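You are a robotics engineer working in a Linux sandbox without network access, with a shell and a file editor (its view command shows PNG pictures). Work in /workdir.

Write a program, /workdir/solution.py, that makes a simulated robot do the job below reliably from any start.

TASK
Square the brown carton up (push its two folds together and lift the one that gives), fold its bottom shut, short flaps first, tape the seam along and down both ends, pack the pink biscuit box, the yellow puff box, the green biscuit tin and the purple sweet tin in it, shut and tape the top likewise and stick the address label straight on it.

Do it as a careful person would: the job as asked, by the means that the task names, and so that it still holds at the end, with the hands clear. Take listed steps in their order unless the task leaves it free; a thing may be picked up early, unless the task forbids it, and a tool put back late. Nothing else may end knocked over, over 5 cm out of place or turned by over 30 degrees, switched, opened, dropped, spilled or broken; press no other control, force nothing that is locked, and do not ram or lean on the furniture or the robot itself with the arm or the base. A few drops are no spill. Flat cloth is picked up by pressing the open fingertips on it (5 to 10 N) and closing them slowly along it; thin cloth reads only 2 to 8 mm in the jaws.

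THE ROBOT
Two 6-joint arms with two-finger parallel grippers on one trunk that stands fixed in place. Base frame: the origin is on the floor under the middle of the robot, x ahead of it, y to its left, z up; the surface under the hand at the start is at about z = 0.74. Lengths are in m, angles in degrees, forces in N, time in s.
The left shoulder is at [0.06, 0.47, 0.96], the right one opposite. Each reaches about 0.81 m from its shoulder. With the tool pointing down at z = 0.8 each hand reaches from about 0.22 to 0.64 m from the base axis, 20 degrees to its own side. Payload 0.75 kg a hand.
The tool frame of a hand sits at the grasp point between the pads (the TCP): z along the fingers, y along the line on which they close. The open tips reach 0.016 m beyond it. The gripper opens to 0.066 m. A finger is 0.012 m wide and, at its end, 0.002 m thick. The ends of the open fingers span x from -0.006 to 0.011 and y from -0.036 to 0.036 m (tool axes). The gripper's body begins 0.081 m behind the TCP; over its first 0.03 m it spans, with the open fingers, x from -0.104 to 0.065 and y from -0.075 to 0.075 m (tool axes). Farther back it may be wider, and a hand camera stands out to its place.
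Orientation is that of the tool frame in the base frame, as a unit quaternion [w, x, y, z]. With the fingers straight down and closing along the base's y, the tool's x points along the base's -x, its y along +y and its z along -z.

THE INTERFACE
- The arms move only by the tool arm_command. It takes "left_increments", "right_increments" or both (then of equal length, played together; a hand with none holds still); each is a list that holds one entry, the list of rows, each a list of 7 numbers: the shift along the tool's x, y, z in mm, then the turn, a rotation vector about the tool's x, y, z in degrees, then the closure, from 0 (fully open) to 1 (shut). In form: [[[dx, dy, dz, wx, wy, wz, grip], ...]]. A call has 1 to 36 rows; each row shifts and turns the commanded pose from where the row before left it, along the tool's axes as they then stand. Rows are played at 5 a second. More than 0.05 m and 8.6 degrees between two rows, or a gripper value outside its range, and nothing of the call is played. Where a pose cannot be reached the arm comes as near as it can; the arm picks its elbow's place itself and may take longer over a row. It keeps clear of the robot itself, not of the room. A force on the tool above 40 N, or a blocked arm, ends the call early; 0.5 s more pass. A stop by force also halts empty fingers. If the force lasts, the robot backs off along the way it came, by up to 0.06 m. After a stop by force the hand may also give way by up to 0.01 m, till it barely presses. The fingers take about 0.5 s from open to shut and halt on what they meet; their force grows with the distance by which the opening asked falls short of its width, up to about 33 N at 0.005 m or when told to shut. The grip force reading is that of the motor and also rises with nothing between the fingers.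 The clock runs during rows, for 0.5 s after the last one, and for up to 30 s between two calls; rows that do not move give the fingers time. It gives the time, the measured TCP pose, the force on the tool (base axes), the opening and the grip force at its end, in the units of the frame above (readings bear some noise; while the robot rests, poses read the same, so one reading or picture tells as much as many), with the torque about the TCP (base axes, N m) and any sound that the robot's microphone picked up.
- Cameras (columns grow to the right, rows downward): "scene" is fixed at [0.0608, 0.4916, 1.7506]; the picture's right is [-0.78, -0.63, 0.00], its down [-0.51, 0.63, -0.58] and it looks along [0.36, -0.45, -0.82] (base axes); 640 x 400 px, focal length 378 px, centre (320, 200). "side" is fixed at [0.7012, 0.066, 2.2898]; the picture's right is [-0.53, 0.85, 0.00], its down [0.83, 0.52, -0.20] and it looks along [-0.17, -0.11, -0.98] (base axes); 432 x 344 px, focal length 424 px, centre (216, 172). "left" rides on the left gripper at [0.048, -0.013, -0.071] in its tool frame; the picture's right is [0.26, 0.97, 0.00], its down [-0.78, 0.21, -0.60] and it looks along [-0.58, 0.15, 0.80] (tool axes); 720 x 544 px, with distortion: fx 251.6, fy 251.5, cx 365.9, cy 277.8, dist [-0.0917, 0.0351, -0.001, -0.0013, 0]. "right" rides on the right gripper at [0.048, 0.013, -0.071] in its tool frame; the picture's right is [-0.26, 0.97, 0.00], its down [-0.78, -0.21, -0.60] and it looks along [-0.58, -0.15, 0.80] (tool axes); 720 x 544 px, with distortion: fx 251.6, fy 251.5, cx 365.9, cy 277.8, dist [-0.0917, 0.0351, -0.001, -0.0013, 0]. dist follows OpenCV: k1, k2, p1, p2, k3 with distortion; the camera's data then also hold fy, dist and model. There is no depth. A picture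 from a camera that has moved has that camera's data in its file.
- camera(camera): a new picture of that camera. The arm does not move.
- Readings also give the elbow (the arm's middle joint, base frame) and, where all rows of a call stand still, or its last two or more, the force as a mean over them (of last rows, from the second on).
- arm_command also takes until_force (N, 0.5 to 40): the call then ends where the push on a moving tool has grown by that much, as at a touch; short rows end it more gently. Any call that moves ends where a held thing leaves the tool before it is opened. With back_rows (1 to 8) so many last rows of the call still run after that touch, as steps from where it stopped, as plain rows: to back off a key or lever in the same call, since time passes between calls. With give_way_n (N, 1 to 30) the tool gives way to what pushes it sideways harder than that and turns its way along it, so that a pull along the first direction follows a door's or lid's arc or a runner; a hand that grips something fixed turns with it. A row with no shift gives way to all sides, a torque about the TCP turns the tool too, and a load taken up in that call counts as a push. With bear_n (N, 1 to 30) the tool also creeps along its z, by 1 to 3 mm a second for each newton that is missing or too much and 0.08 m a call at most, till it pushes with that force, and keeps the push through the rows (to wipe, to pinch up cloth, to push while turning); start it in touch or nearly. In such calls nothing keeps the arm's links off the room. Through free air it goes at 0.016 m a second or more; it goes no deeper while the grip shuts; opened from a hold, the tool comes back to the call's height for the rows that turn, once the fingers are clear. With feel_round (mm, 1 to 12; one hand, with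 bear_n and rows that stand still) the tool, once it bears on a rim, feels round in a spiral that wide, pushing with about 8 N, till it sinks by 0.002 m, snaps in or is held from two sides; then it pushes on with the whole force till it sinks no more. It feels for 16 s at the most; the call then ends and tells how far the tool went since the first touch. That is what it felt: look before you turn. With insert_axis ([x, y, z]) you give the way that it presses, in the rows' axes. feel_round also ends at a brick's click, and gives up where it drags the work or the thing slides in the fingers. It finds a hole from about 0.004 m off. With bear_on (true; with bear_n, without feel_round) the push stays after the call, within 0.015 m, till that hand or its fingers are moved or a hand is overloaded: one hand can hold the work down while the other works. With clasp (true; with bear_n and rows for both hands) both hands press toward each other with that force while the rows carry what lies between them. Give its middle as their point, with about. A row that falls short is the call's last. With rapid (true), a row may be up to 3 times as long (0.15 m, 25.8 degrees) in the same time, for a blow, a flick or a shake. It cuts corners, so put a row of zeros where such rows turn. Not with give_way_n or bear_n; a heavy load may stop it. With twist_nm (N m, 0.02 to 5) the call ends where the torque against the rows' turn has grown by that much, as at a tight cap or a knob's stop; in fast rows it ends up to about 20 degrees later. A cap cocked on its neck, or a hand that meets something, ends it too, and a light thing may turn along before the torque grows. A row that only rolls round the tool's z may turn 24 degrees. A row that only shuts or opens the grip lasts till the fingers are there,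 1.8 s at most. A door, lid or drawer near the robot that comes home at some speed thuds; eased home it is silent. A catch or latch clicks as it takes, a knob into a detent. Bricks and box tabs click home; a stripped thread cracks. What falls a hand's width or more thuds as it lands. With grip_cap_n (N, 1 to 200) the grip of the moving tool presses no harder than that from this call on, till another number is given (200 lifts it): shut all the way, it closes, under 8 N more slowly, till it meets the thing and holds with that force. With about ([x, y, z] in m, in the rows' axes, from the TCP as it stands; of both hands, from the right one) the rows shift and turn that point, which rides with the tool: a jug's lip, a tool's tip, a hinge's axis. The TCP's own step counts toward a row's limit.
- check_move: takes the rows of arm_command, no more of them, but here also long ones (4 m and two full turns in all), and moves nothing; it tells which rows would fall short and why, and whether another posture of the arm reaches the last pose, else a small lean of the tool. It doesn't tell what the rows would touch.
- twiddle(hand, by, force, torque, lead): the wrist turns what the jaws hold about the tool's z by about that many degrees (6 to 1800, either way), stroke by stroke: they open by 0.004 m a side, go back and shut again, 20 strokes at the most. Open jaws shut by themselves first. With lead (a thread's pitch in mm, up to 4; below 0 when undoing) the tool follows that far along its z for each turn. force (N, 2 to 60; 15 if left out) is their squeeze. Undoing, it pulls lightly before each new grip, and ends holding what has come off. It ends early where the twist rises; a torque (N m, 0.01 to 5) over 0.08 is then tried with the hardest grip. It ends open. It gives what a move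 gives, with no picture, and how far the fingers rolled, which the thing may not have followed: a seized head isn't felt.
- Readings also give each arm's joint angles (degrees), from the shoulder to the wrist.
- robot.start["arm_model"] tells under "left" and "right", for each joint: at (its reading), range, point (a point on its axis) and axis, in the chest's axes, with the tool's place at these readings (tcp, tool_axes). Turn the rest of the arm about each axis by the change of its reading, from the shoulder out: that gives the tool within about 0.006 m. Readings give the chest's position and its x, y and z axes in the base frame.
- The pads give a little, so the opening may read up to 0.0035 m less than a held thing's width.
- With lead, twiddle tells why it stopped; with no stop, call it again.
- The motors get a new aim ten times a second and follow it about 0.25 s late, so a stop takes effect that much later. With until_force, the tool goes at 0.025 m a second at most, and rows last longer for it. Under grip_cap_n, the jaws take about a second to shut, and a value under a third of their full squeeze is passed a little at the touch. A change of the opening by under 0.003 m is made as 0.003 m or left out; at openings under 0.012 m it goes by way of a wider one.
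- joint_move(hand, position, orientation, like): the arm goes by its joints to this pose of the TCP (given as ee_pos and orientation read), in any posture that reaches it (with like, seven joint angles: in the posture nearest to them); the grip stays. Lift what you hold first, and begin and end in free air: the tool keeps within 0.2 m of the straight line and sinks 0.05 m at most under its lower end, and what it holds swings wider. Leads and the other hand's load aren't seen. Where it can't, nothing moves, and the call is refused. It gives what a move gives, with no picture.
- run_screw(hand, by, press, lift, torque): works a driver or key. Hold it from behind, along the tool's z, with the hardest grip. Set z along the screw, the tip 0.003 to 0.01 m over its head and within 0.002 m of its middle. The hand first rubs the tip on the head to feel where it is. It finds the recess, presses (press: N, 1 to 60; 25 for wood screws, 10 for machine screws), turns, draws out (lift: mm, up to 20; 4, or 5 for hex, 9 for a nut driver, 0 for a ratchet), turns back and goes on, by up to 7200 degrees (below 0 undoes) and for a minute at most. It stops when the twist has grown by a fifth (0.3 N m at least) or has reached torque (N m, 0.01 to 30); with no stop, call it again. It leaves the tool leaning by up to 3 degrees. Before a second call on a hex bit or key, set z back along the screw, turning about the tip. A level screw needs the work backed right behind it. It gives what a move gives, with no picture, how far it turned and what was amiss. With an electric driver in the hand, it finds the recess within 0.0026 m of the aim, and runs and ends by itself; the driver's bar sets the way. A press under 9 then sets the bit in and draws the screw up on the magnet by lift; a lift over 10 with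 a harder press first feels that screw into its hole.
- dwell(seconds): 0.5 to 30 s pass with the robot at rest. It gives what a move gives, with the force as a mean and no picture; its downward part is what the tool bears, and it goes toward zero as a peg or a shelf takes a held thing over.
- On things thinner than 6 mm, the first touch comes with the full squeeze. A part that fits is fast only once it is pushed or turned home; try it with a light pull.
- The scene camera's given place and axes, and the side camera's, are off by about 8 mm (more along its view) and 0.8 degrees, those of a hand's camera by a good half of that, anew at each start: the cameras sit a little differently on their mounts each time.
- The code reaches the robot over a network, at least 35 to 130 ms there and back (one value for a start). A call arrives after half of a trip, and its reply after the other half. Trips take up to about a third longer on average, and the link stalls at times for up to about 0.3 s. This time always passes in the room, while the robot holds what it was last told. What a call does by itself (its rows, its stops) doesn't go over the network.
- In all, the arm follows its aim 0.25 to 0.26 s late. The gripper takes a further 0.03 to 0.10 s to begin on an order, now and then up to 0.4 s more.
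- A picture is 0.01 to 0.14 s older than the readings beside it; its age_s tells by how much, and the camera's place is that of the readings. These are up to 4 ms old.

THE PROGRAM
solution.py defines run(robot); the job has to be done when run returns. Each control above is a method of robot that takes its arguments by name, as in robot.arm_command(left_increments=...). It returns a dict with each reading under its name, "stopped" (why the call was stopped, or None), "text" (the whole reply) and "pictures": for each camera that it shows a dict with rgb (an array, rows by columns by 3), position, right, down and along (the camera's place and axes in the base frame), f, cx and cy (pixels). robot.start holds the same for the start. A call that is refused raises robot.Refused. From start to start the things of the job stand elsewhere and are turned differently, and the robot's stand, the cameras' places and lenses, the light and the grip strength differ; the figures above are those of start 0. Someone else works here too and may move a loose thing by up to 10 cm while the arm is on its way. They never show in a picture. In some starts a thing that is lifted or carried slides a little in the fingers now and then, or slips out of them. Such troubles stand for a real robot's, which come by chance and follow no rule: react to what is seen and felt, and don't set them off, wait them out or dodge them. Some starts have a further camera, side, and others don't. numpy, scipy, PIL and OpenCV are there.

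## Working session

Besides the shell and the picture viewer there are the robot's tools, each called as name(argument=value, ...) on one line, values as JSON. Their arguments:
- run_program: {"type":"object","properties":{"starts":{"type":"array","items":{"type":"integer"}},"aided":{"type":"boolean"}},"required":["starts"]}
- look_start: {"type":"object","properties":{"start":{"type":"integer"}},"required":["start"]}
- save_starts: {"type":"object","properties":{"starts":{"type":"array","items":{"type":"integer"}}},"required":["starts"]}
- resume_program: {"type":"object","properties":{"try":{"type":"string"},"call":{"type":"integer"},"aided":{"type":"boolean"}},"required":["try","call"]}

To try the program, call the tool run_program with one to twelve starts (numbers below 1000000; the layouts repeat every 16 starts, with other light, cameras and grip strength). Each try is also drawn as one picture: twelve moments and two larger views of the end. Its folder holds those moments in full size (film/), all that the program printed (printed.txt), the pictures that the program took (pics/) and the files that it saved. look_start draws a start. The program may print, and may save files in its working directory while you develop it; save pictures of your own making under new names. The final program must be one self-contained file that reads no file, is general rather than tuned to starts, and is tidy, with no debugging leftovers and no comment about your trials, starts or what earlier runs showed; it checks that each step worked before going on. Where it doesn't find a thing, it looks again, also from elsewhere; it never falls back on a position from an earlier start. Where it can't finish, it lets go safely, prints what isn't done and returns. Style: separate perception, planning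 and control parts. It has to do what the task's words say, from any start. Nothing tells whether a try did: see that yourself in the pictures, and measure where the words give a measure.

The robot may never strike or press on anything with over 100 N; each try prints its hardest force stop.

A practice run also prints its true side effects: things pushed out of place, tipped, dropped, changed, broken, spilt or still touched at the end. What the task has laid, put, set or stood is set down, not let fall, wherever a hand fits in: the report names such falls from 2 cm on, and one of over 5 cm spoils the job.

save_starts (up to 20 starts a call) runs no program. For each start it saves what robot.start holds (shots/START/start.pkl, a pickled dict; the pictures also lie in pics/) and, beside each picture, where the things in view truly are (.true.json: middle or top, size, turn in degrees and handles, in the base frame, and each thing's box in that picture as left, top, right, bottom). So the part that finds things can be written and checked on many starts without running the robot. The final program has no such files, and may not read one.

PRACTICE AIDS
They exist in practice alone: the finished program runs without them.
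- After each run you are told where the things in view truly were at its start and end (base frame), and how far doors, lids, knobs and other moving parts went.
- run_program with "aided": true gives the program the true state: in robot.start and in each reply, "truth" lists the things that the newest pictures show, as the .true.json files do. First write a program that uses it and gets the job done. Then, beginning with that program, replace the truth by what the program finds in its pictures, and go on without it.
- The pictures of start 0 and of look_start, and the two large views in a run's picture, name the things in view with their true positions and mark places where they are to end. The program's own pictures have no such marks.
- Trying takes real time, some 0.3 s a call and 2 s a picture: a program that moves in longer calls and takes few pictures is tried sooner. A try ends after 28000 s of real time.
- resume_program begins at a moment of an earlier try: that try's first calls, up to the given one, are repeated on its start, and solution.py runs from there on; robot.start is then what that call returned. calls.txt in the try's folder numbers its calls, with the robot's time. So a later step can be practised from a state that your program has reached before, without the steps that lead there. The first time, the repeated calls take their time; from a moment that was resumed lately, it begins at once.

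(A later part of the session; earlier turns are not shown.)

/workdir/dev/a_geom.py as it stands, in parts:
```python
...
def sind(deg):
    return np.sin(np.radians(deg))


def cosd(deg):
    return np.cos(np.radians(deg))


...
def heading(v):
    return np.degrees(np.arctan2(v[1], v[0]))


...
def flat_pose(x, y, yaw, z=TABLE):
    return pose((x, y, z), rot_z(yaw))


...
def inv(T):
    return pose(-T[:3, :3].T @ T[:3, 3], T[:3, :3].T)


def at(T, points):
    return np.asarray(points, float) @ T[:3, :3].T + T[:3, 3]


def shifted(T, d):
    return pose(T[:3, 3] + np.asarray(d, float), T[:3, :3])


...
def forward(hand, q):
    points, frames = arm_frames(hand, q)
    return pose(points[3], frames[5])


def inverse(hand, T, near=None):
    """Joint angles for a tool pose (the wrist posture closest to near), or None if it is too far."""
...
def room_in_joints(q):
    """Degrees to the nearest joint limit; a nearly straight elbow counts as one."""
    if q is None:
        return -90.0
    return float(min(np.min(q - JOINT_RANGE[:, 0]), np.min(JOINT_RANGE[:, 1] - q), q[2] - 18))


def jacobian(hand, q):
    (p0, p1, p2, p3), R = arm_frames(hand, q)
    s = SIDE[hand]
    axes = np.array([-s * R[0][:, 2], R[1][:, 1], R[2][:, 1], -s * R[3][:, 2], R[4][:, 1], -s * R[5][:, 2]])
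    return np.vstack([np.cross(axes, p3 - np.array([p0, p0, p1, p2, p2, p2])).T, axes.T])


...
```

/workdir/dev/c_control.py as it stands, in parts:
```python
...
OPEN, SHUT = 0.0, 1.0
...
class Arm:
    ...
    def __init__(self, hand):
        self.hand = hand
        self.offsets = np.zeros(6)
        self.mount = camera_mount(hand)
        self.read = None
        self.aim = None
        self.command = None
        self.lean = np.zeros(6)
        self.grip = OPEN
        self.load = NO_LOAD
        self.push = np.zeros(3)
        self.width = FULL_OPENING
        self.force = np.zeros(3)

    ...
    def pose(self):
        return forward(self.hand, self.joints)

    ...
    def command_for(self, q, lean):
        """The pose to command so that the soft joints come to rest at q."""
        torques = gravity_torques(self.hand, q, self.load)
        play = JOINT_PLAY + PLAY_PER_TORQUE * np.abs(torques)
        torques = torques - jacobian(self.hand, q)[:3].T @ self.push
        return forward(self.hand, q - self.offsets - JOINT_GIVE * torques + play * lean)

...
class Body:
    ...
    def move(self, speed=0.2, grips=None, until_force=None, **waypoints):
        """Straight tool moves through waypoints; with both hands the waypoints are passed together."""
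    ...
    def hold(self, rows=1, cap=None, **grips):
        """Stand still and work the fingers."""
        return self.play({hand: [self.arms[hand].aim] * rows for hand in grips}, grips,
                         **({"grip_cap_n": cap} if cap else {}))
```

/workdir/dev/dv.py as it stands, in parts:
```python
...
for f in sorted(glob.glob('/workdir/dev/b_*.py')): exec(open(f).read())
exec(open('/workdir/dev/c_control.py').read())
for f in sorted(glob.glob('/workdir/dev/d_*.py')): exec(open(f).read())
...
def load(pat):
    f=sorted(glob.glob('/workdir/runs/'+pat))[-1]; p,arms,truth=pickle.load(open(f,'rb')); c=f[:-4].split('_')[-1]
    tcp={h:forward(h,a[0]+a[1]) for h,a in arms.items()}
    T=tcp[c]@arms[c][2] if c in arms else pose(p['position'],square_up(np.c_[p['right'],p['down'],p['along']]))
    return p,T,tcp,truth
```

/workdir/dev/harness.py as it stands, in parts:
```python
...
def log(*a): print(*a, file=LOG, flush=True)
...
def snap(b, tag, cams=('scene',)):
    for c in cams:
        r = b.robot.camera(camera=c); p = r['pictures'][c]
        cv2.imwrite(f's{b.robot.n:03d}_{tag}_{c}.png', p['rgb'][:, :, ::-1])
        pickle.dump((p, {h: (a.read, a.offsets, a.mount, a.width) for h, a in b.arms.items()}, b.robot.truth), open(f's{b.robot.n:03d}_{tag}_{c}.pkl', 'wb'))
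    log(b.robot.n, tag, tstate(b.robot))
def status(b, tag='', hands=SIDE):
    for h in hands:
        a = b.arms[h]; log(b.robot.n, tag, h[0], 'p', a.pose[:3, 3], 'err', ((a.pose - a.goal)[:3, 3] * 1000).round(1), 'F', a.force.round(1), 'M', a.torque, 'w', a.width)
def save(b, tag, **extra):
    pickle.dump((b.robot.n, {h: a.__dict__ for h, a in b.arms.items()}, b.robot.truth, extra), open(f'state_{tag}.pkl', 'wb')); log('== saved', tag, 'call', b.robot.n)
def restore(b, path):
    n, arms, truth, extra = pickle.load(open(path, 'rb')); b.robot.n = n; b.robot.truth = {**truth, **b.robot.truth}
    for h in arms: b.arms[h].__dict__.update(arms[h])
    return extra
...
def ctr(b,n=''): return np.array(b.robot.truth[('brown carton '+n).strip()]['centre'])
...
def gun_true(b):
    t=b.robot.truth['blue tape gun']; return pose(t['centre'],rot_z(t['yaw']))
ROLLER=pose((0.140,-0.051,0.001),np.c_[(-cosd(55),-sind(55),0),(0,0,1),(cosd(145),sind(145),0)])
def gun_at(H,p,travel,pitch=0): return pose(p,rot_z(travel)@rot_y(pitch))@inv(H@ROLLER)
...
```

resume_program(try="042_start2", call=151, aided=true)

```text
start 2: the program ran to its end; ended at 218 s after 10 calls; force stops 0; side effects: post gun is still touched; picture: runs/043_start2/film.png
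truly, at the start (base frame, m): brown carton middle [0.45, 0.045, 0.742], turned -90.0 degrees; pink biscuit box middle [0.372, 0.39, 0.766], turned -90.0 degrees; brown carton inside top [0.407, 0.045, 0.818], turned -90.0 degrees; yellow puff box middle [0.468, 0.39, 0.766], turned -90.0 degrees; green biscuit tin middle [0.372, 0.282, 0.766], turned -90.0 degrees; purple sweet tin middle [0.468, 0.282, 0.766], turned -90.0 degrees; address label middle [0.654, -0.345, 0.815], turned -90.0 degrees; order board middle [0.42, 0.345, 0.744], turned -90.0 degrees; brown carton back bottom flap middle [0.363, -0.105, 0.751], turned to 0.0 degrees (shut 90.0, open 0.0); brown carton front bottom flap middle [0.363, 0.045, 0.742], turned to 0.0 degrees (shut 90.0, open 0.0); brown carton left bottom flap middle [0.367, 0.08, 0.748], turned to 0.0 degrees (shut 90.0, open 0.0); brown carton right bottom flap middle [0.367, -0.14, 0.744], turned to -0.0 degrees (shut 90.0, open 0.0); brown carton back wall middle [0.45, -0.105, 0.751], turned to 178.0 degrees (shut 90.0, open 0.0); brown carton left wall middle [0.45, 0.08, 0.748], turned to 2.0 degrees (shut 90.0, open 0.0); brown carton right wall middle [0.45, -0.14, 0.744], turned to 2.0 degrees (shut 90.0, open 0.0); brown carton back top flap middle [0.536, -0.105, 0.751], turned to 0.0 degrees (shut 90.0, open 0.0)
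truly, at the end (base frame, m): brown carton middle [0.295, -0.12, 0.864], turned -96.0 degrees; pink biscuit box middle [0.372, 0.39, 0.766], turned -90.0 degrees; brown carton inside top [0.372, -0.127, 0.906], turned -96.0 degrees; yellow puff box middle [0.468, 0.39, 0.766], turned -90.0 degrees; green biscuit tin middle [0.372, 0.282, 0.766], turned -90.0 degrees; purple sweet tin middle [0.473, 0.284, 0.766], turned -90.0 degrees; address label middle [0.654, -0.345, 0.815], turned -90.0 degrees; blue tape gun middle [0.368, -0.198, 1.076], turned -97.0 degrees; brown carton left bottom flap middle [0.38, -0.053, 0.908], turned to 90.0 degrees (shut 90.0, open 0.0); brown carton left wall middle [0.383, -0.015, 0.864], turned to 90.5 degrees (shut 90.0, open 0.0); brown carton front bottom flap middle [0.333, -0.123, 0.912], turned to 90.3 degrees (shut 90.0, open 0.0); brown carton back bottom flap middle [0.411, -0.13, 0.912], turned to 90.3 degrees (shut 90.0, open 0.0); brown carton back wall middle [0.449, -0.133, 0.864], turned to 89.5 degrees (shut 90.0, open 0.0); brown carton right bottom flap middle [0.364, -0.2, 0.908], turned to 90.0 degrees (shut 90.0, open 0.0); brown carton front top flap middle [0.297, -0.12, 0.778], turned to 1.8 degrees (shut 90.0, open 0.0); brown carton right wall middle [0.361, -0.238, 0.864], turned to 90.5 degrees (shut 90.0, open 0.0)
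truly, parts that move: brown carton back bottom flap turns from 90 (shut) to 0 (open) degrees: 0 at the start, 0 to 90.3 on the way, 90.3 at the end; brown carton front bottom flap turns from 90 (shut) to 0 (open) degrees: 0 at the start, 0 to 90.3 on the way, 90.3 at the end; brown carton left bottom flap turns from 90 (shut) to 0 (open) degrees: 0 at the start, 0 to 90 on the way, 90 at the end; brown carton right bottom flap turns from 90 (shut) to 0 (open) degrees: -0 at the start, -0 to 90 on the way, 90 at the end; brown carton back wall turns from 90 (shut) to 0 (open) degrees: 178 at the start, 89.5 to 178 on the way, 89.5 at the end; brown carton left wall turns from 90 (shut) to 0 (open) degrees: 2 at the start, 2 to 90.5 on the way, 90.5 at the end; brown carton right wall turns from 90 (shut) to 0 (open) degrees: 2 at the start, 2 to 90.5 on the way, 90.5 at the end; brown carton back top flap turns from 90 (shut) to 0 (open) degrees: 0 at the start, 0 to 1.3 on the way, 1.3 at the end
EXC
```

```bash
cd /workdir/dev; ./last "s*scene.png" -c 6 -s 1.6 --crop 170,80,360,340
```

```text
043_start2/
153 touch l p [ 0.378 -0.064  0.928] err [ 1.9  0.5 -1. ] F [-0.2  1.1 11. ] M [-0.07  0.    0.03] w 0.065
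153 touch r p [ 0.356 -0.262  1.041] err [-2.5  4.6 -3.7] F [-1.3 -6.4 -3.7] M [-0.39  0.05  0.1 ] w 0.0218
154 touch carton [0.297, -0.12, 0.864] yaw -96.0 tilt 90 bbf=90 btf~1 bw=90 fbf=90 ftf~1 lbf=90 ltf=0 lw=90 rbf=90 rtf~-0 rw=90 
  roller [-0.004 -0.127 -0.054] gun-model [1.9 0.9 2.3] -103.0
155 wall l p [ 0.378 -0.064  0.927] err [ 1.9  0.5 -1.2] F [ 0.4 -0.2 10.9] M [-0.06 -0.05  0.01] w 0.065
155 wall r p [ 0.356 -0.261  1.091] err [-3.   6.3 -3.9] F [-0.3 -2.4 -7.2] M [-0.41 -0.09 -0.06] w 0.0218
156 wall carton [0.297, -0.12, 0.864] yaw -96.0 tilt 90 bbf=90 btf~1 bw=90 fbf=90 ftf=1 lbf=90 ltf=0 lw=90 rbf=90 rtf~-0 rw~90 
  roller [-0.005 -0.126 -0.005] gun-model [2.2 0.4 2.4] -104.0
   ! 158 216.3 heard: rip, rip
158 top l p [ 0.378 -0.064  0.927] err [ 1.9  0.7 -1.7] F [ 0.   1.3 10.9] M [-0.04 -0.1  -0.02] w 0.065
158 top r p [ 0.368 -0.171  1.106] err [-0.4  1.7 -2.7] F [-1.3 -3.8  3.3] M [-0.2   0.05  0.06] w 0.0218
159 top carton [0.297, -0.12, 0.864] yaw -96.0 tilt 90 bbf=90 btf~1 bw=90 fbf=90 ftf=1 lbf=90 ltf=0 lw=90 rbf=90 rtf~-0 rw~90 
  roller [ 0.    -0.065  0.011] gun-model [1.4 0.2 3.3] -97.0
160 free l p [ 0.376 -0.036  0.975] err [-0.1 -1.4 -3.5] F [ 5.3 -6.2  1. ] M [-0.06 -0.11  0.07] w 0.066
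160 free r p [ 0.367 -0.17   1.106] err [-1.   2.7 -2.6] F [-1.3 -4.   2.1] M [-0.18  0.03  0.05] w 0.0218
161 free carton [0.295, -0.12, 0.864] yaw -96.0 tilt 90 bbf=90 btf~1 bw=90 fbf=90 ftf=2 lbf=90 ltf=0 lw=90 rbf=90 rtf~-0 rw~90 
  roller [-0.001 -0.063  0.011] gun-model [1.8 0.  3.3] -97.0
Traceback (most recent call last):
  File "solution.py", line 456, in run
    try: experiment(b)
         ~~~~~~~~~~^^^
  File "solution.py", line 497, in experiment
    b.move(0.15,left=shifted(T,(0.01,0.01,0.04)),grips={'left':closure(0.002)}); L.push=np.array([0,0,-10.]); b.move(0.05,left=T)
    ~~~~~~^^^^^^^^^^^^^^^^^^^^^^^^^^^^^^^^^^^^^^^^^^^^^^^^^^^^^^^^^^^^^^^^^^^^^
  File "solution.py", line 385, in move
    paths = {hand: self.arms[hand].joints_along(p) for hand, p in poses.items()}
                   ~~~~~~~~~~~~~~~~~~~~~~~~~~~~^^^
  File "solution.py", line 264, in joints_along
    raise Trouble(f"the {self.hand} hand cannot reach {np.round(T[:3, 3], 3)}")
<run_path>.Trouble: the left hand cannot reach [ 0.414 -0.061  0.974]
```

View /workdir/v/a.png

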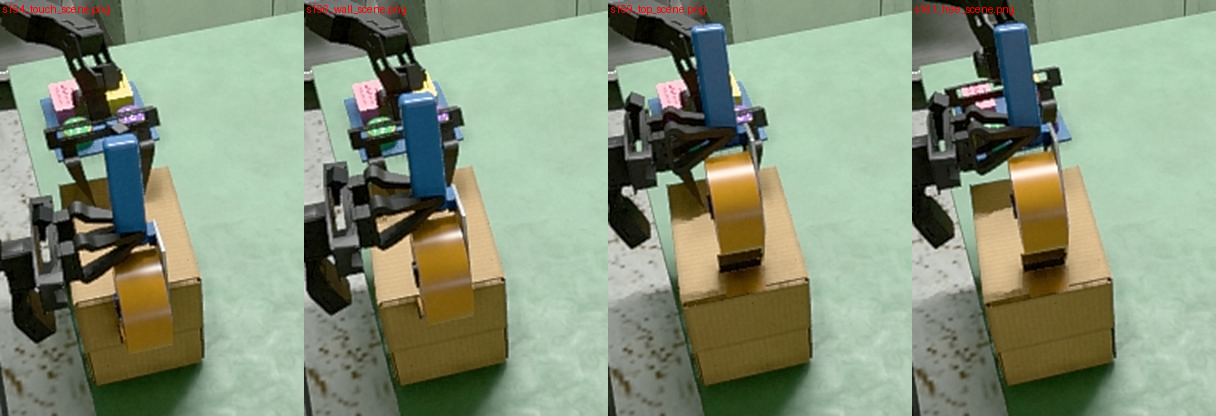

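```bash
cd /workdir/dev; cat > t2.py <<'E'
exec(open('dv.py').read())
exec(open('harness.py').read().split("def gun_true")[1].split('\n',2)[2].split('def with_x')[0])
H=pickle.load(open('../runs/042_start2/state_ready.pkl','rb'))[3]['H']
def seq(p0,p1):
    s=[(-0.14,-0.05,p0),(-0.125,-0.05,p0),(-0.125,0,p0)]+[(-0.12,0.014,p) for p in np.linspace(p0,-15,5)]+[(v,0.014,-15) for v in np.linspace(-0.1,0.09,6)]+[(0.12,0.014,p) for p in np.linspace(-15,p1,6)]+[(0.125,-0.05,p1),(0.125,-0.05,p1-40)]
    return s
def check(xc,yc,yaw,p0,p1,show=False):
    res=[]
    for top in (0.9125,0.8415):
      best=-99
      for near in ((40,20,100,80,-70,100),(40,20,100,-100,70,-60),(40,20,100,0,-50,90),(40,20,100,100,70,40)):
        q=np.array(near,float); m=99; qs=[]
        for i,(v,z,p) in enumerate(seq(p0,p1)):
            T=gun_at(H,at(flat_pose(xc,yc,yaw,top),(0,v,z)),90+yaw,p); q2=inverse('right',T,q)
            if q2 is None: m=-90; break
            w=T[:3,3]-0.2*T[:3,2]
            m=min(m,room_in_joints(q2),160-q2[2],abs(q2[4])-8,99 if (w[0]>0.2 or w[2]>1.0) else -1, -5 if i and abs(q2-q).max()>50 else 99); q=q2; qs.append(q.round())
        if m>best: best=m; bq=qs
      res.append(best)
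      if show: print(np.array(bq)[[0,2,7,12,18,19,20]])
    return min(res)
if __name__=='__main__':
  for p0,p1 in ((-70,60),(-60,40)):
    print('pitch',p0,p1,'  yc=',(-0.2,-0.16,-0.12,-0.08,-0.04,0,0.04))
    for yaw in (0,20,40,60,75,90):
      print(' yaw',yaw,' | '.join(f'{xc}: '+' '.join(f'{max(-9,check(xc,yc,yaw,p0,p1)):3.0f}' for yc in (-0.2,-0.16,-0.12,-0.08,-0.04,0,0.04)) for xc in (0.40,0.45,0.50,0.55,0.6)))
E
python3 t2.py
```

```text
pitch -70 60   yc= (-0.2, -0.16, -0.12, -0.08, -0.04, 0, 0.04)
 yaw 0 0.4:  -9  -9  -9  -9  -9  -9  -9 | 0.45:  -9  -9  -9  -9  -9  -9  -9 | 0.5:  -9  -9  -9  -9  -9  -9  -9 | 0.55:  -9  -9  -9  -9  -9  -9  -9 | 0.6:  -9  -9  -9  -9  -9  -9  -9
 yaw 20 0.4:  -5  -5  -9  -9  -9  -9  -9 | 0.45:  -5  -5  -9  -9  -9  -9  -9 | 0.5:  -5  -5  -9  -9  -9  -9  -9 | 0.55:  -5  -9  -9  -9  -9  -9  -9 | 0.6:  -5  -9  -9  -9  -9  -9  -9
 yaw 40 0.4:  -5  -5  -5  -5  -5  -9  -9 | 0.45:  -5  -5  -5  -5  -5  -9  -9 | 0.5:  -5  -5  -5  -5  -5  -9  -9 | 0.55:  -5  -5  -5  -5  -6  -9  -9 | 0.6:  -5  -5  -5  -5  -9  -9  -9
 yaw 60 0.4:  -5  -5  -5  -5  -5  -5  -5 | 0.45:  -5  -5  -5  -5  -5  -5  -5 | 0.5:  -5  -5  -5  -5  -5  -5  -9 | 0.55:  -9  -9  -9  -9  -9  -9  -9 | 0.6:  -9  -9  -9  -9  -9  -9  -9
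 yaw 75 0.4:  -5  -5  -5  -5  -5  -5  -7 | 0.45:  -5  -6  -9  -9  -9  -9  -9 | 0.5:  -9  -9  -9  -9  -9  -9  -9 | 0.55:  -9  -9  -9  -9  -9  -9  -9 | 0.6:  -9  -9  -9  -9  -9  -9  -9
 yaw 90 0.4:  -9  -9  -9  -9  -9  -9  -9 | 0.45:  -9  -9  -9  -9  -9  -9  -9 | 0.5:  -9  -9  -9  -9  -9  -9  -9 | 0.55:  -9  -9  -9  -9  -9  -9  -9 | 0.6:  -9  -9  -9  -9  -9  -9  -9
pitch -60 40   yc= (-0.2, -0.16, -0.12, -0.08, -0.04, 0, 0.04)
 yaw 0 0.4:  -5  -9  -9  -9  -9  -9  -9 | 0.45:  -8  -9  -9  -9  -9  -9  -9 | 0.5:  -9  -9  -9  -9  -9  -9  -9 | 0.55:  -9  -9  -9  -9  -9  -9  -9 | 0.6:  -9  -9  -9  -9  -9  -9  -9
 yaw 20 0.4:  -5  -5  -5  -9  -9  -9  -9 | 0.45:  -5  -5  -5  -9  -9  -9  -9 | 0.5:  -5  -5  -5  -9  -9  -9  -9 | 0.55:  -5  -5  -7  -9  -9  -9  -9 | 0.6:  -5  -5  -9  -9  -9  -9  -9
 yaw 40 0.4:  -5  -5  -5  -5  -5  -5  -9 | 0.45:  -5  -5  -5  -5  -5  -5  -9 | 0.5:  -5  -5  -5  -5  -5  -5  -9 | 0.55:  -5  -5  -5  -5  -5  -5  -9 | 0.6:  -5  -5  -5  -5  -5  -9  -9
 yaw 60 0.4:  -5  -5  -5  -5  -5  -5  -5 | 0.45:  -5  -5  -5  -5  -5  -5  -5 | 0.5:  -5  -5  -5  -5  -5  -5  -5 | 0.55:  -6  -5  -9  -9  -9  -9  -9 | 0.6:  -9  -9  -9  -9  -9  -9  -9
 yaw 75 0.4:  -5  -5  -5  -5  -5  -5  -5 | 0.45:  -5  -5  -5  -5  -5  -9  -9 | 0.5:  -9  -9  -9  -9  -9  -9  -9 | 0.55:  -9  -9  -9  -9  -9  -9  -9 | 0.6:  -9  -9  -9  -9  -9  -9  -9
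 yaw 90 0.4:  -9  -8  -9  -9  -9  -9  -9 | 0.45:  -9  -9  -9  -9  -9  -9  -9 | 0.5:  -9  -9  -9  -9  -9  -9  -9 | 0.55:  -9  -9  -9  -9  -9  -9  -9 | 0.6:  -9  -9  -9  -9  -9  -9  -9
```

```bash
cd /workdir/dev; python3 - <<'E'
import re
s=open('t2.py').read()
s=s.replace("    return s\n","    s=np.array(s); t=np.linspace(0,len(s)-1,4*len(s)-3); return np.array([np.interp(t,range(len(s)),c) for c in s.T]).T\n").replace("[[0,2,7,12,18,19,20]]","[[0,8,28,52,76,80,84]]").replace(">50 else",">30 else")
open('t2.py','w').write(s)
E
python3 -c "
exec(open('t2.py').read().split('if __name')[0])
print(check(0.45,-0.08,40,-70,60,True)); print(check(0.45,-0.04,60,-70,60,True))"; python3 t2.py
```

```text
[[   8.   28.  105.  137.   52.   65.]
 [   9.   21.  105.  135.   46.   70.]
 [  33.    6.  113.  166.   30.   -8.]
 [  66.   12.  105. -133.   36.  -61.]
 [  85.   46.   82. -121.   56. -138.]
 [  85.   55.   79. -124.   59. -132.]
 [  81.   35.   92. -125.   53.  -96.]]
[[   8.   38.  105.  141.   59.   57.]
 [   9.   30.  107.  141.   54.   60.]
 [  33.   14.  118.  170.   43.  -13.]
 [  66.   19.  110. -142.   46.  -48.]
 [  85.   55.   79. -125.   60. -131.]
 [  85.   65.   73. -126.   62. -128.]
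 [  81.   44.   92. -130.   58.  -88.]]
-5
[[  13.   48.   66.  111.   51.   93.]
 [  14.   42.   68.  108.   49.   98.]
 [  30.   18.   96.  125.   37.   29.]
 [  60.    8.  110.  179.   28.  -19.]
 [  86.   34.  106. -148.   55. -115.]
 [  87.   44.  104. -149.   62. -111.]
 [  80.   25.  111. -154.   49.  -73.]]
[[  13.   56.   66.  116.   54.   85.]
 [  14.   48.   70.  115.   52.   88.]
 [  30.   24.  101.  135.   45.   15.]
 [  60.   16.  115.  180.   41.  -20.]
 [  86.   45.  104. -150.   63. -110.]
 [  87.   56.   99. -151.   67. -107.]
 [  80.   35.  111. -157.   58.  -68.]]
-5
pitch -70 60   yc= (-0.2, -0.16, -0.12, -0.08, -0.04, 0, 0.04)
 yaw 0 0.4:  -9  -9  -9  -9  -9  -9  -9 | 0.45:  -9  -9  -9  -9  -9  -9  -9 | 0.5:  -9  -9  -9  -9  -9  -9  -9 | 0.55:  -9  -9  -9  -9  -9  -9  -9 | 0.6:  -9  -9  -9  -9  -9  -9  -9
 yaw 20 0.4:  -5  -5  -9  -9  -9  -9  -9 | 0.45:  -5  -5  -9  -9  -9  -9  -9 | 0.5:  -5  -5  -9  -9  -9  -9  -9 | 0.55:  -5  -9  -9  -9  -9  -9  -9 | 0.6:  -5  -9  -9  -9  -9  -9  -9
 yaw 40 0.4:  -5  -5  -5  -5  -5  -9  -9 | 0.45:  -5  -5  -5  -5  -5  -9  -9 | 0.5:  -5  -5  -5  -5  -5  -9  -9 | 0.55:  -5  -5  -5  -5  -6  -9  -9 | 0.6:  -5  -5  -5  -5  -9  -9  -9
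 yaw 60 0.4:  -5  -5  -5  -5  -5  -5  -5 | 0.45:  -5  -5  -5  -5  -5  -5  -5 | 0.5:  -5  -5  -5  -5  -5  -5  -9 | 0.55:  -9  -9  -9  -9  -9  -9  -9 | 0.6:  -9  -9  -9  -9  -9  -9  -9
 yaw 75 0.4:  -5  -5  -5  -5  -5  -5  -7 | 0.45:  -5  -6  -9  -9  -9  -9  -9 | 0.5:  -9  -9  -9  -9  -9  -9  -9 | 0.55:  -9  -9  -9  -9  -9  -9  -9 | 0.6:  -9  -9  -9  -9  -9  -9  -9
 yaw 90 0.4:  -9  -9  -9  -9  -9  -9  -9 | 0.45:  -9  -9  -9  -9  -9  -9  -9 | 0.5:  -9  -9  -9  -9  -9  -9  -9 | 0.55:  -9  -9  -9  -9  -9  -9  -9 | 0.6:  -9  -9  -9  -9  -9  -9  -9
pitch -60 40   yc= (-0.2, -0.16, -0.12, -0.08, -0.04, 0, 0.04)
 yaw 0 0.4:  -4  -9  -9  -9  -9  -9  -9 | 0.45:  -8  -9  -9  -9  -9  -9  -9 | 0.5:  -9  -9  -9  -9  -9  -9  -9 | 0.55:  -9  -9  -9  -9  -9  -9  -9 | 0.6:  -9  -9  -9  -9  -9  -9  -9
 yaw 20 0.4:  -5  -5  -5  -9  -9  -9  -9 | 0.45:  -5  -5  -5  -9  -9  -9  -9 | 0.5:  -5  -5  -5  -9  -9  -9  -9 | 0.55:  -5  -5  -7  -9  -9  -9  -9 | 0.6:  -5  -5  -9  -9  -9  -9  -9
 yaw 40 0.4:  -5  -5  -5  -5  -5  -5  -9 | 0.45:  -5  -5  -5  -5  -5  -5  -9 | 0.5:  -5  -5  -5  -5  -5  -5  -9 | 0.55:  -5  -5  -5  -5  -5  -5  -9 | 0.6:  -5  -5  -5  -5  -5  -9  -9
 yaw 60 0.4:  -5  -5  -5  -5  -5  -5  -5 | 0.45:  -5  -5  -5  -5  -5  -5  -5 | 0.5:  -5  -5  -5  -5  -5  -5  -5 | 0.55:  -6  -5  -9  -9  -9  -9  -9 | 0.6:  -9  -9  -9  -9  -9  -9  -9
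 yaw 75 0.4:  -5  -5  -5  -5  -5  -5  -5 | 0.45:  -1  -3  -5  -5  -5  -9  -9 | 0.5:  -9  -9  -9  -9  -9  -9  -9 | 0.55:  -9  -9  -9  -9  -9  -9  -9 | 0.6:  -9  -9  -9  -9  -9  -9  -9
 yaw 90 0.4:  -9  -8  -9  -9  -9  -9  -9 | 0.45:  -9  -9  -9  -9  -9  -9  -9 | 0.5:  -9  -9  -9  -9  -9  -9  -9 | 0.55:  -9  -9  -9  -9  -9  -9  -9 | 0.6:  -9  -9  -9  -9  -9  -9  -9
```

```bash
cd /workdir/dev; python3 - <<'E'
s=open('c_control.py').read()
s=s.replace("        self.push = np.zeros(3)\n","        self.push = np.zeros(3)\n        self.push_point = np.zeros(3)\n")
s=s.replace("        torques = torques - jacobian(self.hand, q)[:3].T @ self.push\n","        lever = forward(self.hand, q)[:3, :3] @ self.push_point\n        torques = torques - jacobian(self.hand, q).T @ np.r_[self.push, np.cross(lever, self.push)]\n")
open('c_control.py','w').write(s)
E
cat > e5.py <<'E'
def experiment(b):
    E=restore(b,'../042_start2/state_ready.pkl'); S,H=E['S'],E['H']; L,R=b.arms['left'],b.arms['right']; hd=heading(S[:3,1]); R.push_point=(H@ROLLER)[:3,3]
    def g(v,z,p): return gun_at(H,at(S,(0,v,z)),hd,p)
    def rep(tag,c=['scene']): status(b,tag,['right']); snap(b,tag,c); log('  roller',at(inv(S),(R.pose@H@ROLLER)[:3,3]),'gun-model',((gun_true(b)-R.pose@H)[:3,3]*1000).round(1),R.joints)
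    L.push=np.array([0,-2,-15.]); b.hold(1,left=0)
    for p,f in ((-30,7),(-55,4),(-55,7)):
        R.push=np.zeros(3); b.move(0.05,right=g(-0.135,-0.06,p))
        R.push=np.array([0,f,0.]); b.move(0.03,right=g(-0.124,-0.06,p)); b.hold(3,right=SHUT)
        b.move(0.03,right=g(-0.124,-0.02,p)); rep(f'wall{p}_{f}')
    R.push=np.zeros(3); b.move(0.05,right=g(-0.16,0.02,-30)); rep('off')
E
./mk e5.py
```

```text
(no output)
```

resume_program(try="042_start2", call=151, aided=true)

```text
start 2: the program ran to its end; ended at 227 s after 18 calls; force stops 0; side effects: post carton back bottom is still touched; post carton front bottom is still touched; post gun is still touched; picture: runs/044_start2/film.png
truly, at the start (base frame, m): brown carton middle [0.45, 0.045, 0.742], turned -90.0 degrees; pink biscuit box middle [0.372, 0.39, 0.766], turned -90.0 degrees; brown carton inside top [0.407, 0.045, 0.818], turned -90.0 degrees; yellow puff box middle [0.468, 0.39, 0.766], turned -90.0 degrees; green biscuit tin middle [0.372, 0.282, 0.766], turned -90.0 degrees; purple sweet tin middle [0.468, 0.282, 0.766], turned -90.0 degrees; address label middle [0.654, -0.345, 0.815], turned -90.0 degrees; order board middle [0.42, 0.345, 0.744], turned -90.0 degrees; brown carton back bottom flap middle [0.363, -0.105, 0.751], turned to 0.0 degrees (shut 90.0, open 0.0); brown carton front bottom flap middle [0.363, 0.045, 0.742], turned to 0.0 degrees (shut 90.0, open 0.0); brown carton left bottom flap middle [0.367, 0.08, 0.748], turned to 0.0 degrees (shut 90.0, open 0.0); brown carton right bottom flap middle [0.367, -0.14, 0.744], turned to -0.0 degrees (shut 90.0, open 0.0); brown carton back wall middle [0.45, -0.105, 0.751], turned to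 178.0 degrees (shut 90.0, open 0.0); brown carton left wall middle [0.45, 0.08, 0.748], turned to 2.0 degrees (shut 90.0, open 0.0); brown carton right wall middle [0.45, -0.14, 0.744], turned to 2.0 degrees (shut 90.0, open 0.0); brown carton back top flap middle [0.536, -0.105, 0.751], turned to 0.0 degrees (shut 90.0, open 0.0)
truly, at the end (base frame, m): brown carton middle [0.297, -0.12, 0.864], turned -96.0 degrees; pink biscuit box middle [0.372, 0.39, 0.766], turned -90.0 degrees; brown carton inside top [0.373, -0.128, 0.906], turned -96.0 degrees; yellow puff box middle [0.468, 0.39, 0.766], turned -90.0 degrees; green biscuit tin middle [0.372, 0.282, 0.766], turned -90.0 degrees; purple sweet tin middle [0.473, 0.284, 0.766], turned -90.0 degrees; address label middle [0.654, -0.345, 0.815], turned -90.0 degrees; brown carton left bottom flap middle [0.381, -0.054, 0.908], turned to 90.0 degrees (shut 90.0, open 0.0); blue tape gun middle [0.357, -0.325, 1.076], turned -108.0 degrees; brown carton front bottom flap middle [0.335, -0.124, 0.912], turned to 90.3 degrees (shut 90.0, open 0.0); brown carton back bottom flap middle [0.412, -0.13, 0.912], turned to 90.3 degrees (shut 90.0, open 0.0); brown carton left wall middle [0.384, -0.016, 0.864], turned to 90.5 degrees (shut 90.0, open 0.0); brown carton back wall middle [0.45, -0.134, 0.864], turned to 89.5 degrees (shut 90.0, open 0.0); brown carton right bottom flap middle [0.366, -0.2, 0.908], turned to 90.0 degrees (shut 90.0, open 0.0); brown carton front top flap middle [0.297, -0.12, 0.778], turned to 0.9 degrees (shut 90.0, open 0.0); brown carton back top flap middle [0.449, -0.134, 0.778], turned to 0.9 degrees (shut 90.0, open 0.0)
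truly, parts that move: brown carton back bottom flap turns from 90 (shut) to 0 (open) degrees: 0 at the start, 0 to 90.3 on the way, 90.3 at the end; brown carton front bottom flap turns from 90 (shut) to 0 (open) degrees: 0 at the start, 0 to 90.3 on the way, 90.3 at the end; brown carton left bottom flap turns from 90 (shut) to 0 (open) degrees: 0 at the start, 0 to 90 on the way, 90 at the end; brown carton right bottom flap turns from 90 (shut) to 0 (open) degrees: -0 at the start, -0 to 90 on the way, 90 at the end; brown carton back wall turns from 90 (shut) to 0 (open) degrees: 178 at the start, 89.5 to 178 on the way, 89.5 at the end; brown carton left wall turns from 90 (shut) to 0 (open) degrees: 2 at the start, 2 to 90.5 on the way, 90.5 at the end; brown carton right wall turns from 90 (shut) to 0 (open) degrees: 2 at the start, 2 to 90.5 on the way, 90.5 at the end; brown carton back top flap turns from 90 (shut) to 0 (open) degrees: 0 at the start, 0 to 1.1 on the way, 0.9 at the end
```

```bash
cd /workdir/dev; ./last "s*scene.png" -c 6 -s 1.6 --crop 170,110,380,380
```

```text
044_start2/
156 wall-30_7 r p [ 0.356 -0.262  1.071] err [-2.8  5.6 -3.9] F [ 0.5 -3.4 -8.6] M [-0.56 -0.12 -0.05] w 0.0218
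157 wall-30_7 carton [0.297, -0.12, 0.864] yaw -96.0 tilt 90 bbf=90 btf=1 bw=90 fbf=90 ftf=1 lbf=90 ltf~0 lw=90 rbf=90 rtf~-0 rw~90 
  roller [-0.004 -0.125 -0.024] gun-model [2.1 0.6 2.8] [ 66.791  -8.407 138.689  78.089 -75.9   124.72 ]
161 wall-55_4 r p [ 0.35  -0.339  1.047] err [-0.7  3.7 -3.3] F [ 0.1 -1.8 -9.2] M [-0.35  0.    0.01] w 0.0218
162 wall-55_4 carton [0.297, -0.12, 0.864] yaw -96.0 tilt 90 bbf=90 btf=1 bw=90 fbf=90 ftf=1 lbf=90 ltf~0 lw=90 rbf=90 rtf~-0 rw~90 
  roller [-0.003 -0.125 -0.026] gun-model [ 2.4 -0.9  1.6] [ 58.703 -17.559 153.76   70.66  -72.051 157.72 ]
166 wall-55_7 r p [ 0.348 -0.337  1.047] err [-2.1  5.9 -2.6] F [ 0.9 -3.1 -8.2] M [-0.58 -0.09 -0.06] w 0.0218
167 wall-55_7 carton [0.297, -0.12, 0.864] yaw -96.0 tilt 90 bbf=90 btf=1 bw=90 fbf=90 ftf=1 lbf=90 ltf~0 lw=90 rbf=90 rtf~-0 rw~90 
  roller [-0.005 -0.124 -0.026] gun-model [ 1.8 -0.7  1.9] [ 59.303 -17.679 153.662  70.961 -72.165 156.92 ]
168 off r p [ 0.355 -0.304  1.112] err [ 0.8 -0.6 -2.2] F [-0.2 -0.5 -7.1] M [ 0.11 -0.02  0.12] w 0.0218
169 off carton [0.297, -0.12, 0.864] yaw -96.0 tilt 90 bbf=90 btf=1 bw=90 fbf=90 ftf=1 lbf=90 ltf~0 lw=90 rbf=90 rtf~-0 rw~90 
  roller [ 0.    -0.159  0.018] gun-model [ 2.5 -0.2  2. ] [ 62.7   -20.716 140.505  79.192 -71.599 117.12 ]
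```

View /workdir/v/a.png

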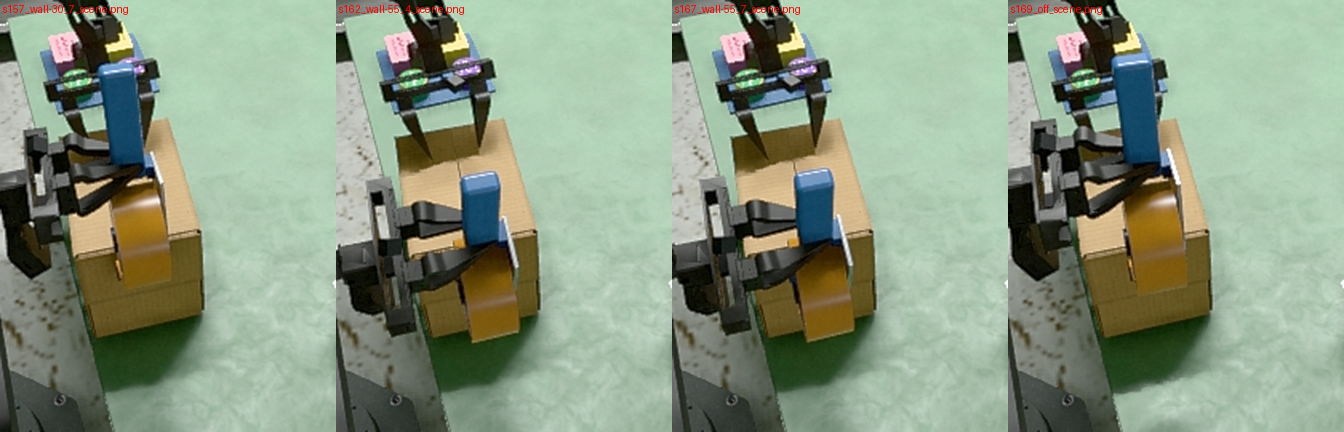

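```bash
cd /workdir/dev; cat > e5.py <<'E'
def experiment(b):
    E=restore(b,'../042_start2/state_ready.pkl'); S,H=E['S'],E['H']; L,R=b.arms['left'],b.arms['right']; R.push_point=(H@ROLLER)[:3,3]
    def g(v,z,p): return gun_at(H,at(S,(0,v,z)),heading(S[:3,1]),p)
    def rep(tag,c=['scene']): status(b,tag,['right']); snap(b,tag,c); log('  roller',at(inv(S),(R.pose@H@ROLLER)[:3,3]),'gun-model',((gun_true(b)-R.pose@H)[:3,3]*1000).round(1),R.joints)
    L.push=np.array([0,3,-10.]); b.move(0.05,left=shifted(L.goal,(0.01,0.10,0))); L.push=np.array([0,-3,-16.]); b.hold(2,left=0); snap(b,'dragged')
    c=(ctr(b)+ctr(b,'back wall'))/2; S=flat_pose(c[0],c[1],b.robot.truth['brown carton']['yaw']+90,0.9125); save(b,'dragged',S=S,H=H)
    for p,f in ((-40,13),(-68,6),(-68,12)):
        R.push=np.zeros(3); b.move(0.08,right=g(-0.135,-0.05,p))
        R.push=np.array([0,f,0.]); b.move(0.03,right=g(-0.124,-0.05,p)); b.hold(3,right=SHUT)
        b.move(0.03,right=g(-0.124,-0.015,p)); rep(f'wall{p}_{f}')
    R.push=np.zeros(3); b.move(0.05,right=g(-0.2,0.06,-30)); rep('off')
E
./mk e5.py
```

```text
(no output)
```

resume_program(try="042_start2", call=151, aided=true)

```text
start 2: the program ran to its end; ended at 215 s after 8 calls; force stops 0; side effects: post carton back bottom is still touched; post carton front bottom is still touched; post gun is still touched; picture: runs/045_start2/film.png
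truly, at the start (base frame, m): brown carton middle [0.45, 0.045, 0.742], turned -90.0 degrees; pink biscuit box middle [0.372, 0.39, 0.766], turned -90.0 degrees; brown carton inside top [0.407, 0.045, 0.818], turned -90.0 degrees; yellow puff box middle [0.468, 0.39, 0.766], turned -90.0 degrees; green biscuit tin middle [0.372, 0.282, 0.766], turned -90.0 degrees; purple sweet tin middle [0.468, 0.282, 0.766], turned -90.0 degrees; address label middle [0.654, -0.345, 0.815], turned -90.0 degrees; order board middle [0.42, 0.345, 0.744], turned -90.0 degrees; brown carton back bottom flap middle [0.363, -0.105, 0.751], turned to 0.0 degrees (shut 90.0, open 0.0); brown carton front bottom flap middle [0.363, 0.045, 0.742], turned to 0.0 degrees (shut 90.0, open 0.0); brown carton left bottom flap middle [0.367, 0.08, 0.748], turned to 0.0 degrees (shut 90.0, open 0.0); brown carton right bottom flap middle [0.367, -0.14, 0.744], turned to -0.0 degrees (shut 90.0, open 0.0); brown carton back wall middle [0.45, -0.105, 0.751], turned to 178.0 degrees (shut 90.0, open 0.0); brown carton left wall middle [0.45, 0.08, 0.748], turned to 2.0 degrees (shut 90.0, open 0.0); brown carton right wall middle [0.45, -0.14, 0.744], turned to 2.0 degrees (shut 90.0, open 0.0); brown carton back top flap middle [0.536, -0.105, 0.751], turned to 0.0 degrees (shut 90.0, open 0.0)
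truly, at the end (base frame, m): brown carton middle [0.304, -0.02, 0.864], turned -96.0 degrees; pink biscuit box middle [0.372, 0.39, 0.766], turned -90.0 degrees; brown carton inside top [0.38, -0.028, 0.906], turned -96.0 degrees; yellow puff box middle [0.468, 0.39, 0.766], turned -90.0 degrees; green biscuit tin middle [0.372, 0.282, 0.766], turned -90.0 degrees; purple sweet tin middle [0.473, 0.284, 0.766], turned -90.0 degrees; address label middle [0.654, -0.345, 0.815], turned -90.0 degrees; brown carton left bottom flap middle [0.389, 0.046, 0.909], turned to 89.4 degrees (shut 90.0, open 0.0); blue tape gun middle [0.352, -0.202, 1.033], turned -177.0 degrees; brown carton front bottom flap middle [0.342, -0.024, 0.915], turned to 85.3 degrees (shut 90.0, open 0.0); brown carton back bottom flap middle [0.419, -0.031, 0.915], turned to 85.2 degrees (shut 90.0, open 0.0); brown carton left wall middle [0.393, 0.084, 0.864], turned to 90.6 degrees (shut 90.0, open 0.0); brown carton back wall middle [0.457, -0.035, 0.864], turned to 89.4 degrees (shut 90.0, open 0.0); brown carton right bottom flap middle [0.372, -0.1, 0.909], turned to 89.4 degrees (shut 90.0, open 0.0); brown carton front top flap middle [0.305, -0.02, 0.778], turned to 1.2 degrees (shut 90.0, open 0.0); brown carton back top flap middle [0.457, -0.035, 0.778], turned to -0.1 degrees (shut 90.0, open 0.0)
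truly, parts that move: brown carton back bottom flap turns from 90 (shut) to 0 (open) degrees: 0 at the start, 0 to 89.2 on the way, 85.2 at the end; brown carton front bottom flap turns from 90 (shut) to 0 (open) degrees: 0 at the start, 0 to 89.1 on the way, 85.3 at the end; brown carton left bottom flap turns from 90 (shut) to 0 (open) degrees: 0 at the start, 0 to 89.6 on the way, 89.4 at the end; brown carton right bottom flap turns from 90 (shut) to 0 (open) degrees: -0 at the start, -0 to 89.6 on the way, 89.4 at the end; brown carton back wall turns from 90 (shut) to 0 (open) degrees: 178 at the start, 89.4 to 178 on the way, 89.4 at the end; brown carton left wall turns from 90 (shut) to 0 (open) degrees: 2 at the start, 2 to 90.6 on the way, 90.6 at the end; brown carton right wall turns from 90 (shut) to 0 (open) degrees: 2 at the start, 2 to 90.6 on the way, 90.6 at the end; brown carton back top flap turns from 90 (shut) to 0 (open) degrees: 0 at the start, -0.1 to 1.1 on the way, -0.1 at the end
EXC
```

```bash
cd /workdir/dev; ./last "s*scene.png" -c 6 -s 1.6 --crop 160,90,370,360
```

```text
045_start2/
154 dragged carton [0.304, -0.02, 0.864] yaw -96.0 tilt 90 bbf=85 btf=-0 bw=89 fbf=85 ftf=1 lbf=89 ltf~0 lw=91 rbf=90 rtf~-0 rw=91 
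== saved dragged call 154
   ! 156 212.0 heard: rip
158 wall-40_13 r p [ 0.351 -0.183  1.07 ] err [-11.3  16.   -3.5] F [ 0.1 -4.3 -8.5] M [-0.76 -0.03 -0.1 ] w 0.0221
159 wall-40_13 carton [0.304, -0.02, 0.864] yaw -96.0 tilt 90 bbf=85 btf=-0 bw=89 fbf=85 ftf=1 lbf=89 ltf~0 lw=91 rbf=89 rtf~-0 rw=91 
  roller [-0.017 -0.116 -0.02 ] gun-model [ 0.9 -3.   3.5] [ 72.914   2.631 125.434  81.463 -78.467 131.82 ]
Traceback (most recent call last):
  File "solution.py", line 458, in run
    try: experiment(b)
         ~~~~~~~~~~^^^
  File "solution.py", line 496, in experiment
    R.push=np.zeros(3); b.move(0.08,right=g(-0.135,-0.05,p))
                        ~~~~~~^^^^^^^^^^^^^^^^^^^^^^^^^^^^^^
  File "solution.py", line 387, in move
    paths = {hand: self.arms[hand].joints_along(p) for hand, p in poses.items()}
                   ~~~~~~~~~~~~~~~~~~~~~~~~~~~~^^^
  File "solution.py", line 266, in joints_along
    raise Trouble(f"the {self.hand} hand cannot reach {np.round(T[:3, 3], 3)}")
<run_path>.Trouble: the right hand cannot reach [ 0.354 -0.276  1.005]
```

View /workdir/v/a.png

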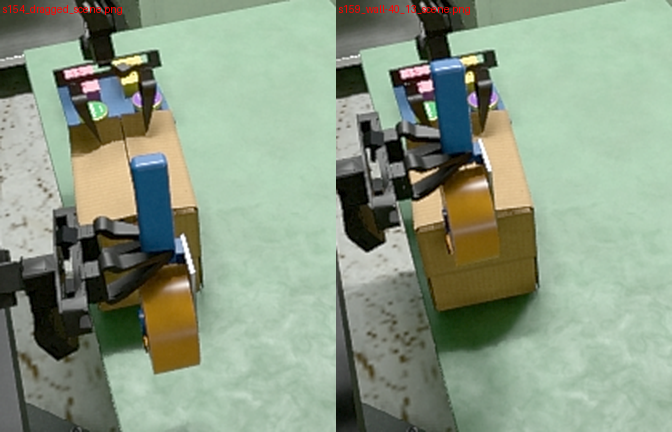

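```bash
cd /workdir/dev; cat > e5.py <<'E'
def experiment(b):
    E=restore(b,'../045_start2/state_dragged.pkl'); S,H=E['S'],E['H']; L,R=b.arms['left'],b.arms['right']; R.push_point=(H@ROLLER)[:3,3]
    def g(v,z,p,u=0): return gun_at(H,at(S,(u,v,z)),heading(S[:3,1]),p)
    def rep(tag,c=['scene']): status(b,tag,['right']); snap(b,tag,c); log('  roller',at(inv(S),(R.pose@H@ROLLER)[:3,3]),'gun-model',((gun_true(b)-R.pose@H)[:3,3]*1000).round(1))
    p=-40
    b.move(0.08,right=g(-0.135,-0.06,p)); b.move(0.03,right=g(-0.124,-0.06,p))
    for f in (4,6,8,10,12):
        R.push=np.array([0,f,0.]); b.move(0.02,right=[g(-0.124,-0.06,p,f*0.001)]*2); b.hold(2,right=SHUT); status(b,f'f{f}',['right']); log('   ',at(inv(S),(R.pose@H@ROLLER)[:3,3]))
    for z in (-0.045,-0.03,-0.015,0): b.move(0.03,right=g(-0.124,z,p,0.012)); status(b,f'z{z}',['right'])
    R.push=np.array([0,4.,-4]); b.move(0.03,right=[g(-0.1135-0.010*cosd(a),0.0035+0.010*sind(a),-40+a/5) for a in (0,30,60,90)])
    R.push=np.array([0,0.,-8]); b.move(0.03,right=g(-0.06,0.0135,-25)); rep('top')
E
./mk e5.py
```

```text
(no output)
```

resume_program(try="045_start2", call=154, aided=true)

```text
start 2: the program ran to its end; ended at 232 s after 19 calls; force stops 0; side effects: post carton back bottom is still touched; post carton front bottom is still touched; post gun is still touched; picture: runs/046_start2/film.png
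truly, at the start (base frame, m): brown carton middle [0.45, 0.045, 0.742], turned -90.0 degrees; pink biscuit box middle [0.372, 0.39, 0.766], turned -90.0 degrees; brown carton inside top [0.407, 0.045, 0.818], turned -90.0 degrees; yellow puff box middle [0.468, 0.39, 0.766], turned -90.0 degrees; green biscuit tin middle [0.372, 0.282, 0.766], turned -90.0 degrees; purple sweet tin middle [0.468, 0.282, 0.766], turned -90.0 degrees; address label middle [0.654, -0.345, 0.815], turned -90.0 degrees; order board middle [0.42, 0.345, 0.744], turned -90.0 degrees; brown carton back bottom flap middle [0.363, -0.105, 0.751], turned to 0.0 degrees (shut 90.0, open 0.0); brown carton front bottom flap middle [0.363, 0.045, 0.742], turned to 0.0 degrees (shut 90.0, open 0.0); brown carton left bottom flap middle [0.367, 0.08, 0.748], turned to 0.0 degrees (shut 90.0, open 0.0); brown carton right bottom flap middle [0.367, -0.14, 0.744], turned to -0.0 degrees (shut 90.0, open 0.0); brown carton back wall middle [0.45, -0.105, 0.751], turned to 178.0 degrees (shut 90.0, open 0.0); brown carton left wall middle [0.45, 0.08, 0.748], turned to 2.0 degrees (shut 90.0, open 0.0); brown carton right wall middle [0.45, -0.14, 0.744], turned to 2.0 degrees (shut 90.0, open 0.0); brown carton back top flap middle [0.536, -0.105, 0.751], turned to 0.0 degrees (shut 90.0, open 0.0)
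truly, at the end (base frame, m): brown carton middle [0.305, -0.019, 0.864], turned -95.0 degrees; pink biscuit box middle [0.372, 0.39, 0.766], turned -90.0 degrees; brown carton inside top [0.382, -0.026, 0.906], turned -95.0 degrees; yellow puff box middle [0.468, 0.39, 0.766], turned -90.0 degrees; green biscuit tin middle [0.372, 0.282, 0.766], turned -90.0 degrees; purple sweet tin middle [0.473, 0.284, 0.766], turned -90.0 degrees; address label middle [0.654, -0.345, 0.815], turned -90.0 degrees; brown carton left bottom flap middle [0.388, 0.047, 0.909], turned to 89.4 degrees (shut 90.0, open 0.0); blue tape gun middle [0.379, -0.132, 1.068], turned -100.0 degrees; brown carton front bottom flap middle [0.343, -0.023, 0.915], turned to 85.5 degrees (shut 90.0, open 0.0); brown carton back bottom flap middle [0.42, -0.031, 0.915], turned to 85.1 degrees (shut 90.0, open 0.0); brown carton left wall middle [0.392, 0.085, 0.864], turned to 89.8 degrees (shut 90.0, open 0.0); brown carton back wall middle [0.458, -0.034, 0.864], turned to 90.2 degrees (shut 90.0, open 0.0); brown carton right bottom flap middle [0.375, -0.1, 0.909], turned to 89.4 degrees (shut 90.0, open 0.0); brown carton front top flap middle [0.306, -0.019, 0.778], turned to 1.3 degrees (shut 90.0, open 0.0); brown carton back top flap middle [0.458, -0.034, 0.778], turned to -0.3 degrees (shut 90.0, open 0.0)
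truly, parts that move: brown carton back bottom flap turns from 90 (shut) to 0 (open) degrees: 0 at the start, 0 to 89.2 on the way, 85.1 at the end; brown carton front bottom flap turns from 90 (shut) to 0 (open) degrees: 0 at the start, 0 to 89.1 on the way, 85.5 at the end; brown carton left bottom flap turns from 90 (shut) to 0 (open) degrees: 0 at the start, 0 to 89.6 on the way, 89.4 at the end; brown carton right bottom flap turns from 90 (shut) to 0 (open) degrees: -0 at the start, -0 to 89.6 on the way, 89.4 at the end; brown carton back wall turns from 90 (shut) to 0 (open) degrees: 178 at the start, 89.4 to 178 on the way, 90.2 at the end; brown carton left wall turns from 90 (shut) to 0 (open) degrees: 2 at the start, 2 to 90.6 on the way, 89.8 at the end; brown carton right wall turns from 90 (shut) to 0 (open) degrees: 2 at the start, 2 to 90.6 on the way, 89.8 at the end; brown carton back top flap turns from 90 (shut) to 0 (open) degrees: 0 at the start, -0.3 to 1.1 on the way, -0.3 at the end
```

```bash
cd /workdir/dev; ./last "s*scene.png" -c 6 -s 4 --crop 190,130,330,300
```

```text
046_start2/
158 f4 r p [ 0.363 -0.198  1.026] err [-2.6  1.8 -2.8] F [-2.  -6.1 -3.1] M [-0.35  0.07 -0.12] w 0.0218
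    [ 0.    -0.127 -0.064]
160 f6 r p [ 0.365 -0.195  1.026] err [-3.5  5.5 -2.3] F [-2.  -7.2 -3.4] M [-0.48  0.03 -0.06] w 0.0218
    [-0.    -0.125 -0.064]
162 f8 r p [ 0.365 -0.193  1.027] err [-5.3  7.7 -1.8] F [-1.8 -7.5 -2.9] M [-0.65  0.06 -0.18] w 0.0218
    [-0.    -0.124 -0.064]
164 f10 r p [ 0.365 -0.191  1.026] err [-7.   9.9 -2.2] F [-1.9 -8.6 -3. ] M [-0.73  0.04 -0.11] w 0.0218
    [-0.001 -0.122 -0.064]
166 f12 r p [ 0.365 -0.188  1.026] err [-9.2 12.7 -2.5] F [-1.4 -8.2 -3.8] M [-0.72  0.03 -0.19] w 0.0218
    [-0.002 -0.119 -0.064]
167 z-0.045 r p [ 0.365 -0.187  1.04 ] err [-9.3 13.4 -4.1] F [-1.4 -3.9 -8.4] M [-0.77 -0.11 -0.07] w 0.0221
   ! 168 223.2 heard: rip
168 z-0.03 r p [ 0.365 -0.187  1.054] err [-9.4 13.8 -4.5] F [ 0.2 -4.7 -7.9] M [-0.75 -0.07 -0.09] w 0.0221
169 z-0.015 r p [ 0.364 -0.187  1.07 ] err [-9.9 13.3 -3.5] F [ 0.6 -3.7 -8. ] M [-0.75 -0.08 -0.11] w 0.0221
   ! 170 225.5 heard: rip
170 z0 r p [ 0.364 -0.187  1.084] err [-9.6 13.8 -4.5] F [-0.4 -4.3 -8.5] M [-0.77 -0.11 -0.08] w 0.0221
172 top r p [ 0.382 -0.099  1.096] err [  7.8 -10.6 -12.7] F [ -1.4 -11.2  -3.8] M [-0.76  0.1   0.13] w 0.0238
173 top carton [0.305, -0.019, 0.864] yaw -95.0 tilt 90 bbf=85 btf=-0 bw=90 fbf=86 ftf=1 lbf=89 ltf~0 lw=90 rbf=89 rtf~-0 rw=90 
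  roller [ 0.005 -0.09   0.002] gun-model [ 0.7 -4.6  5. ]
```

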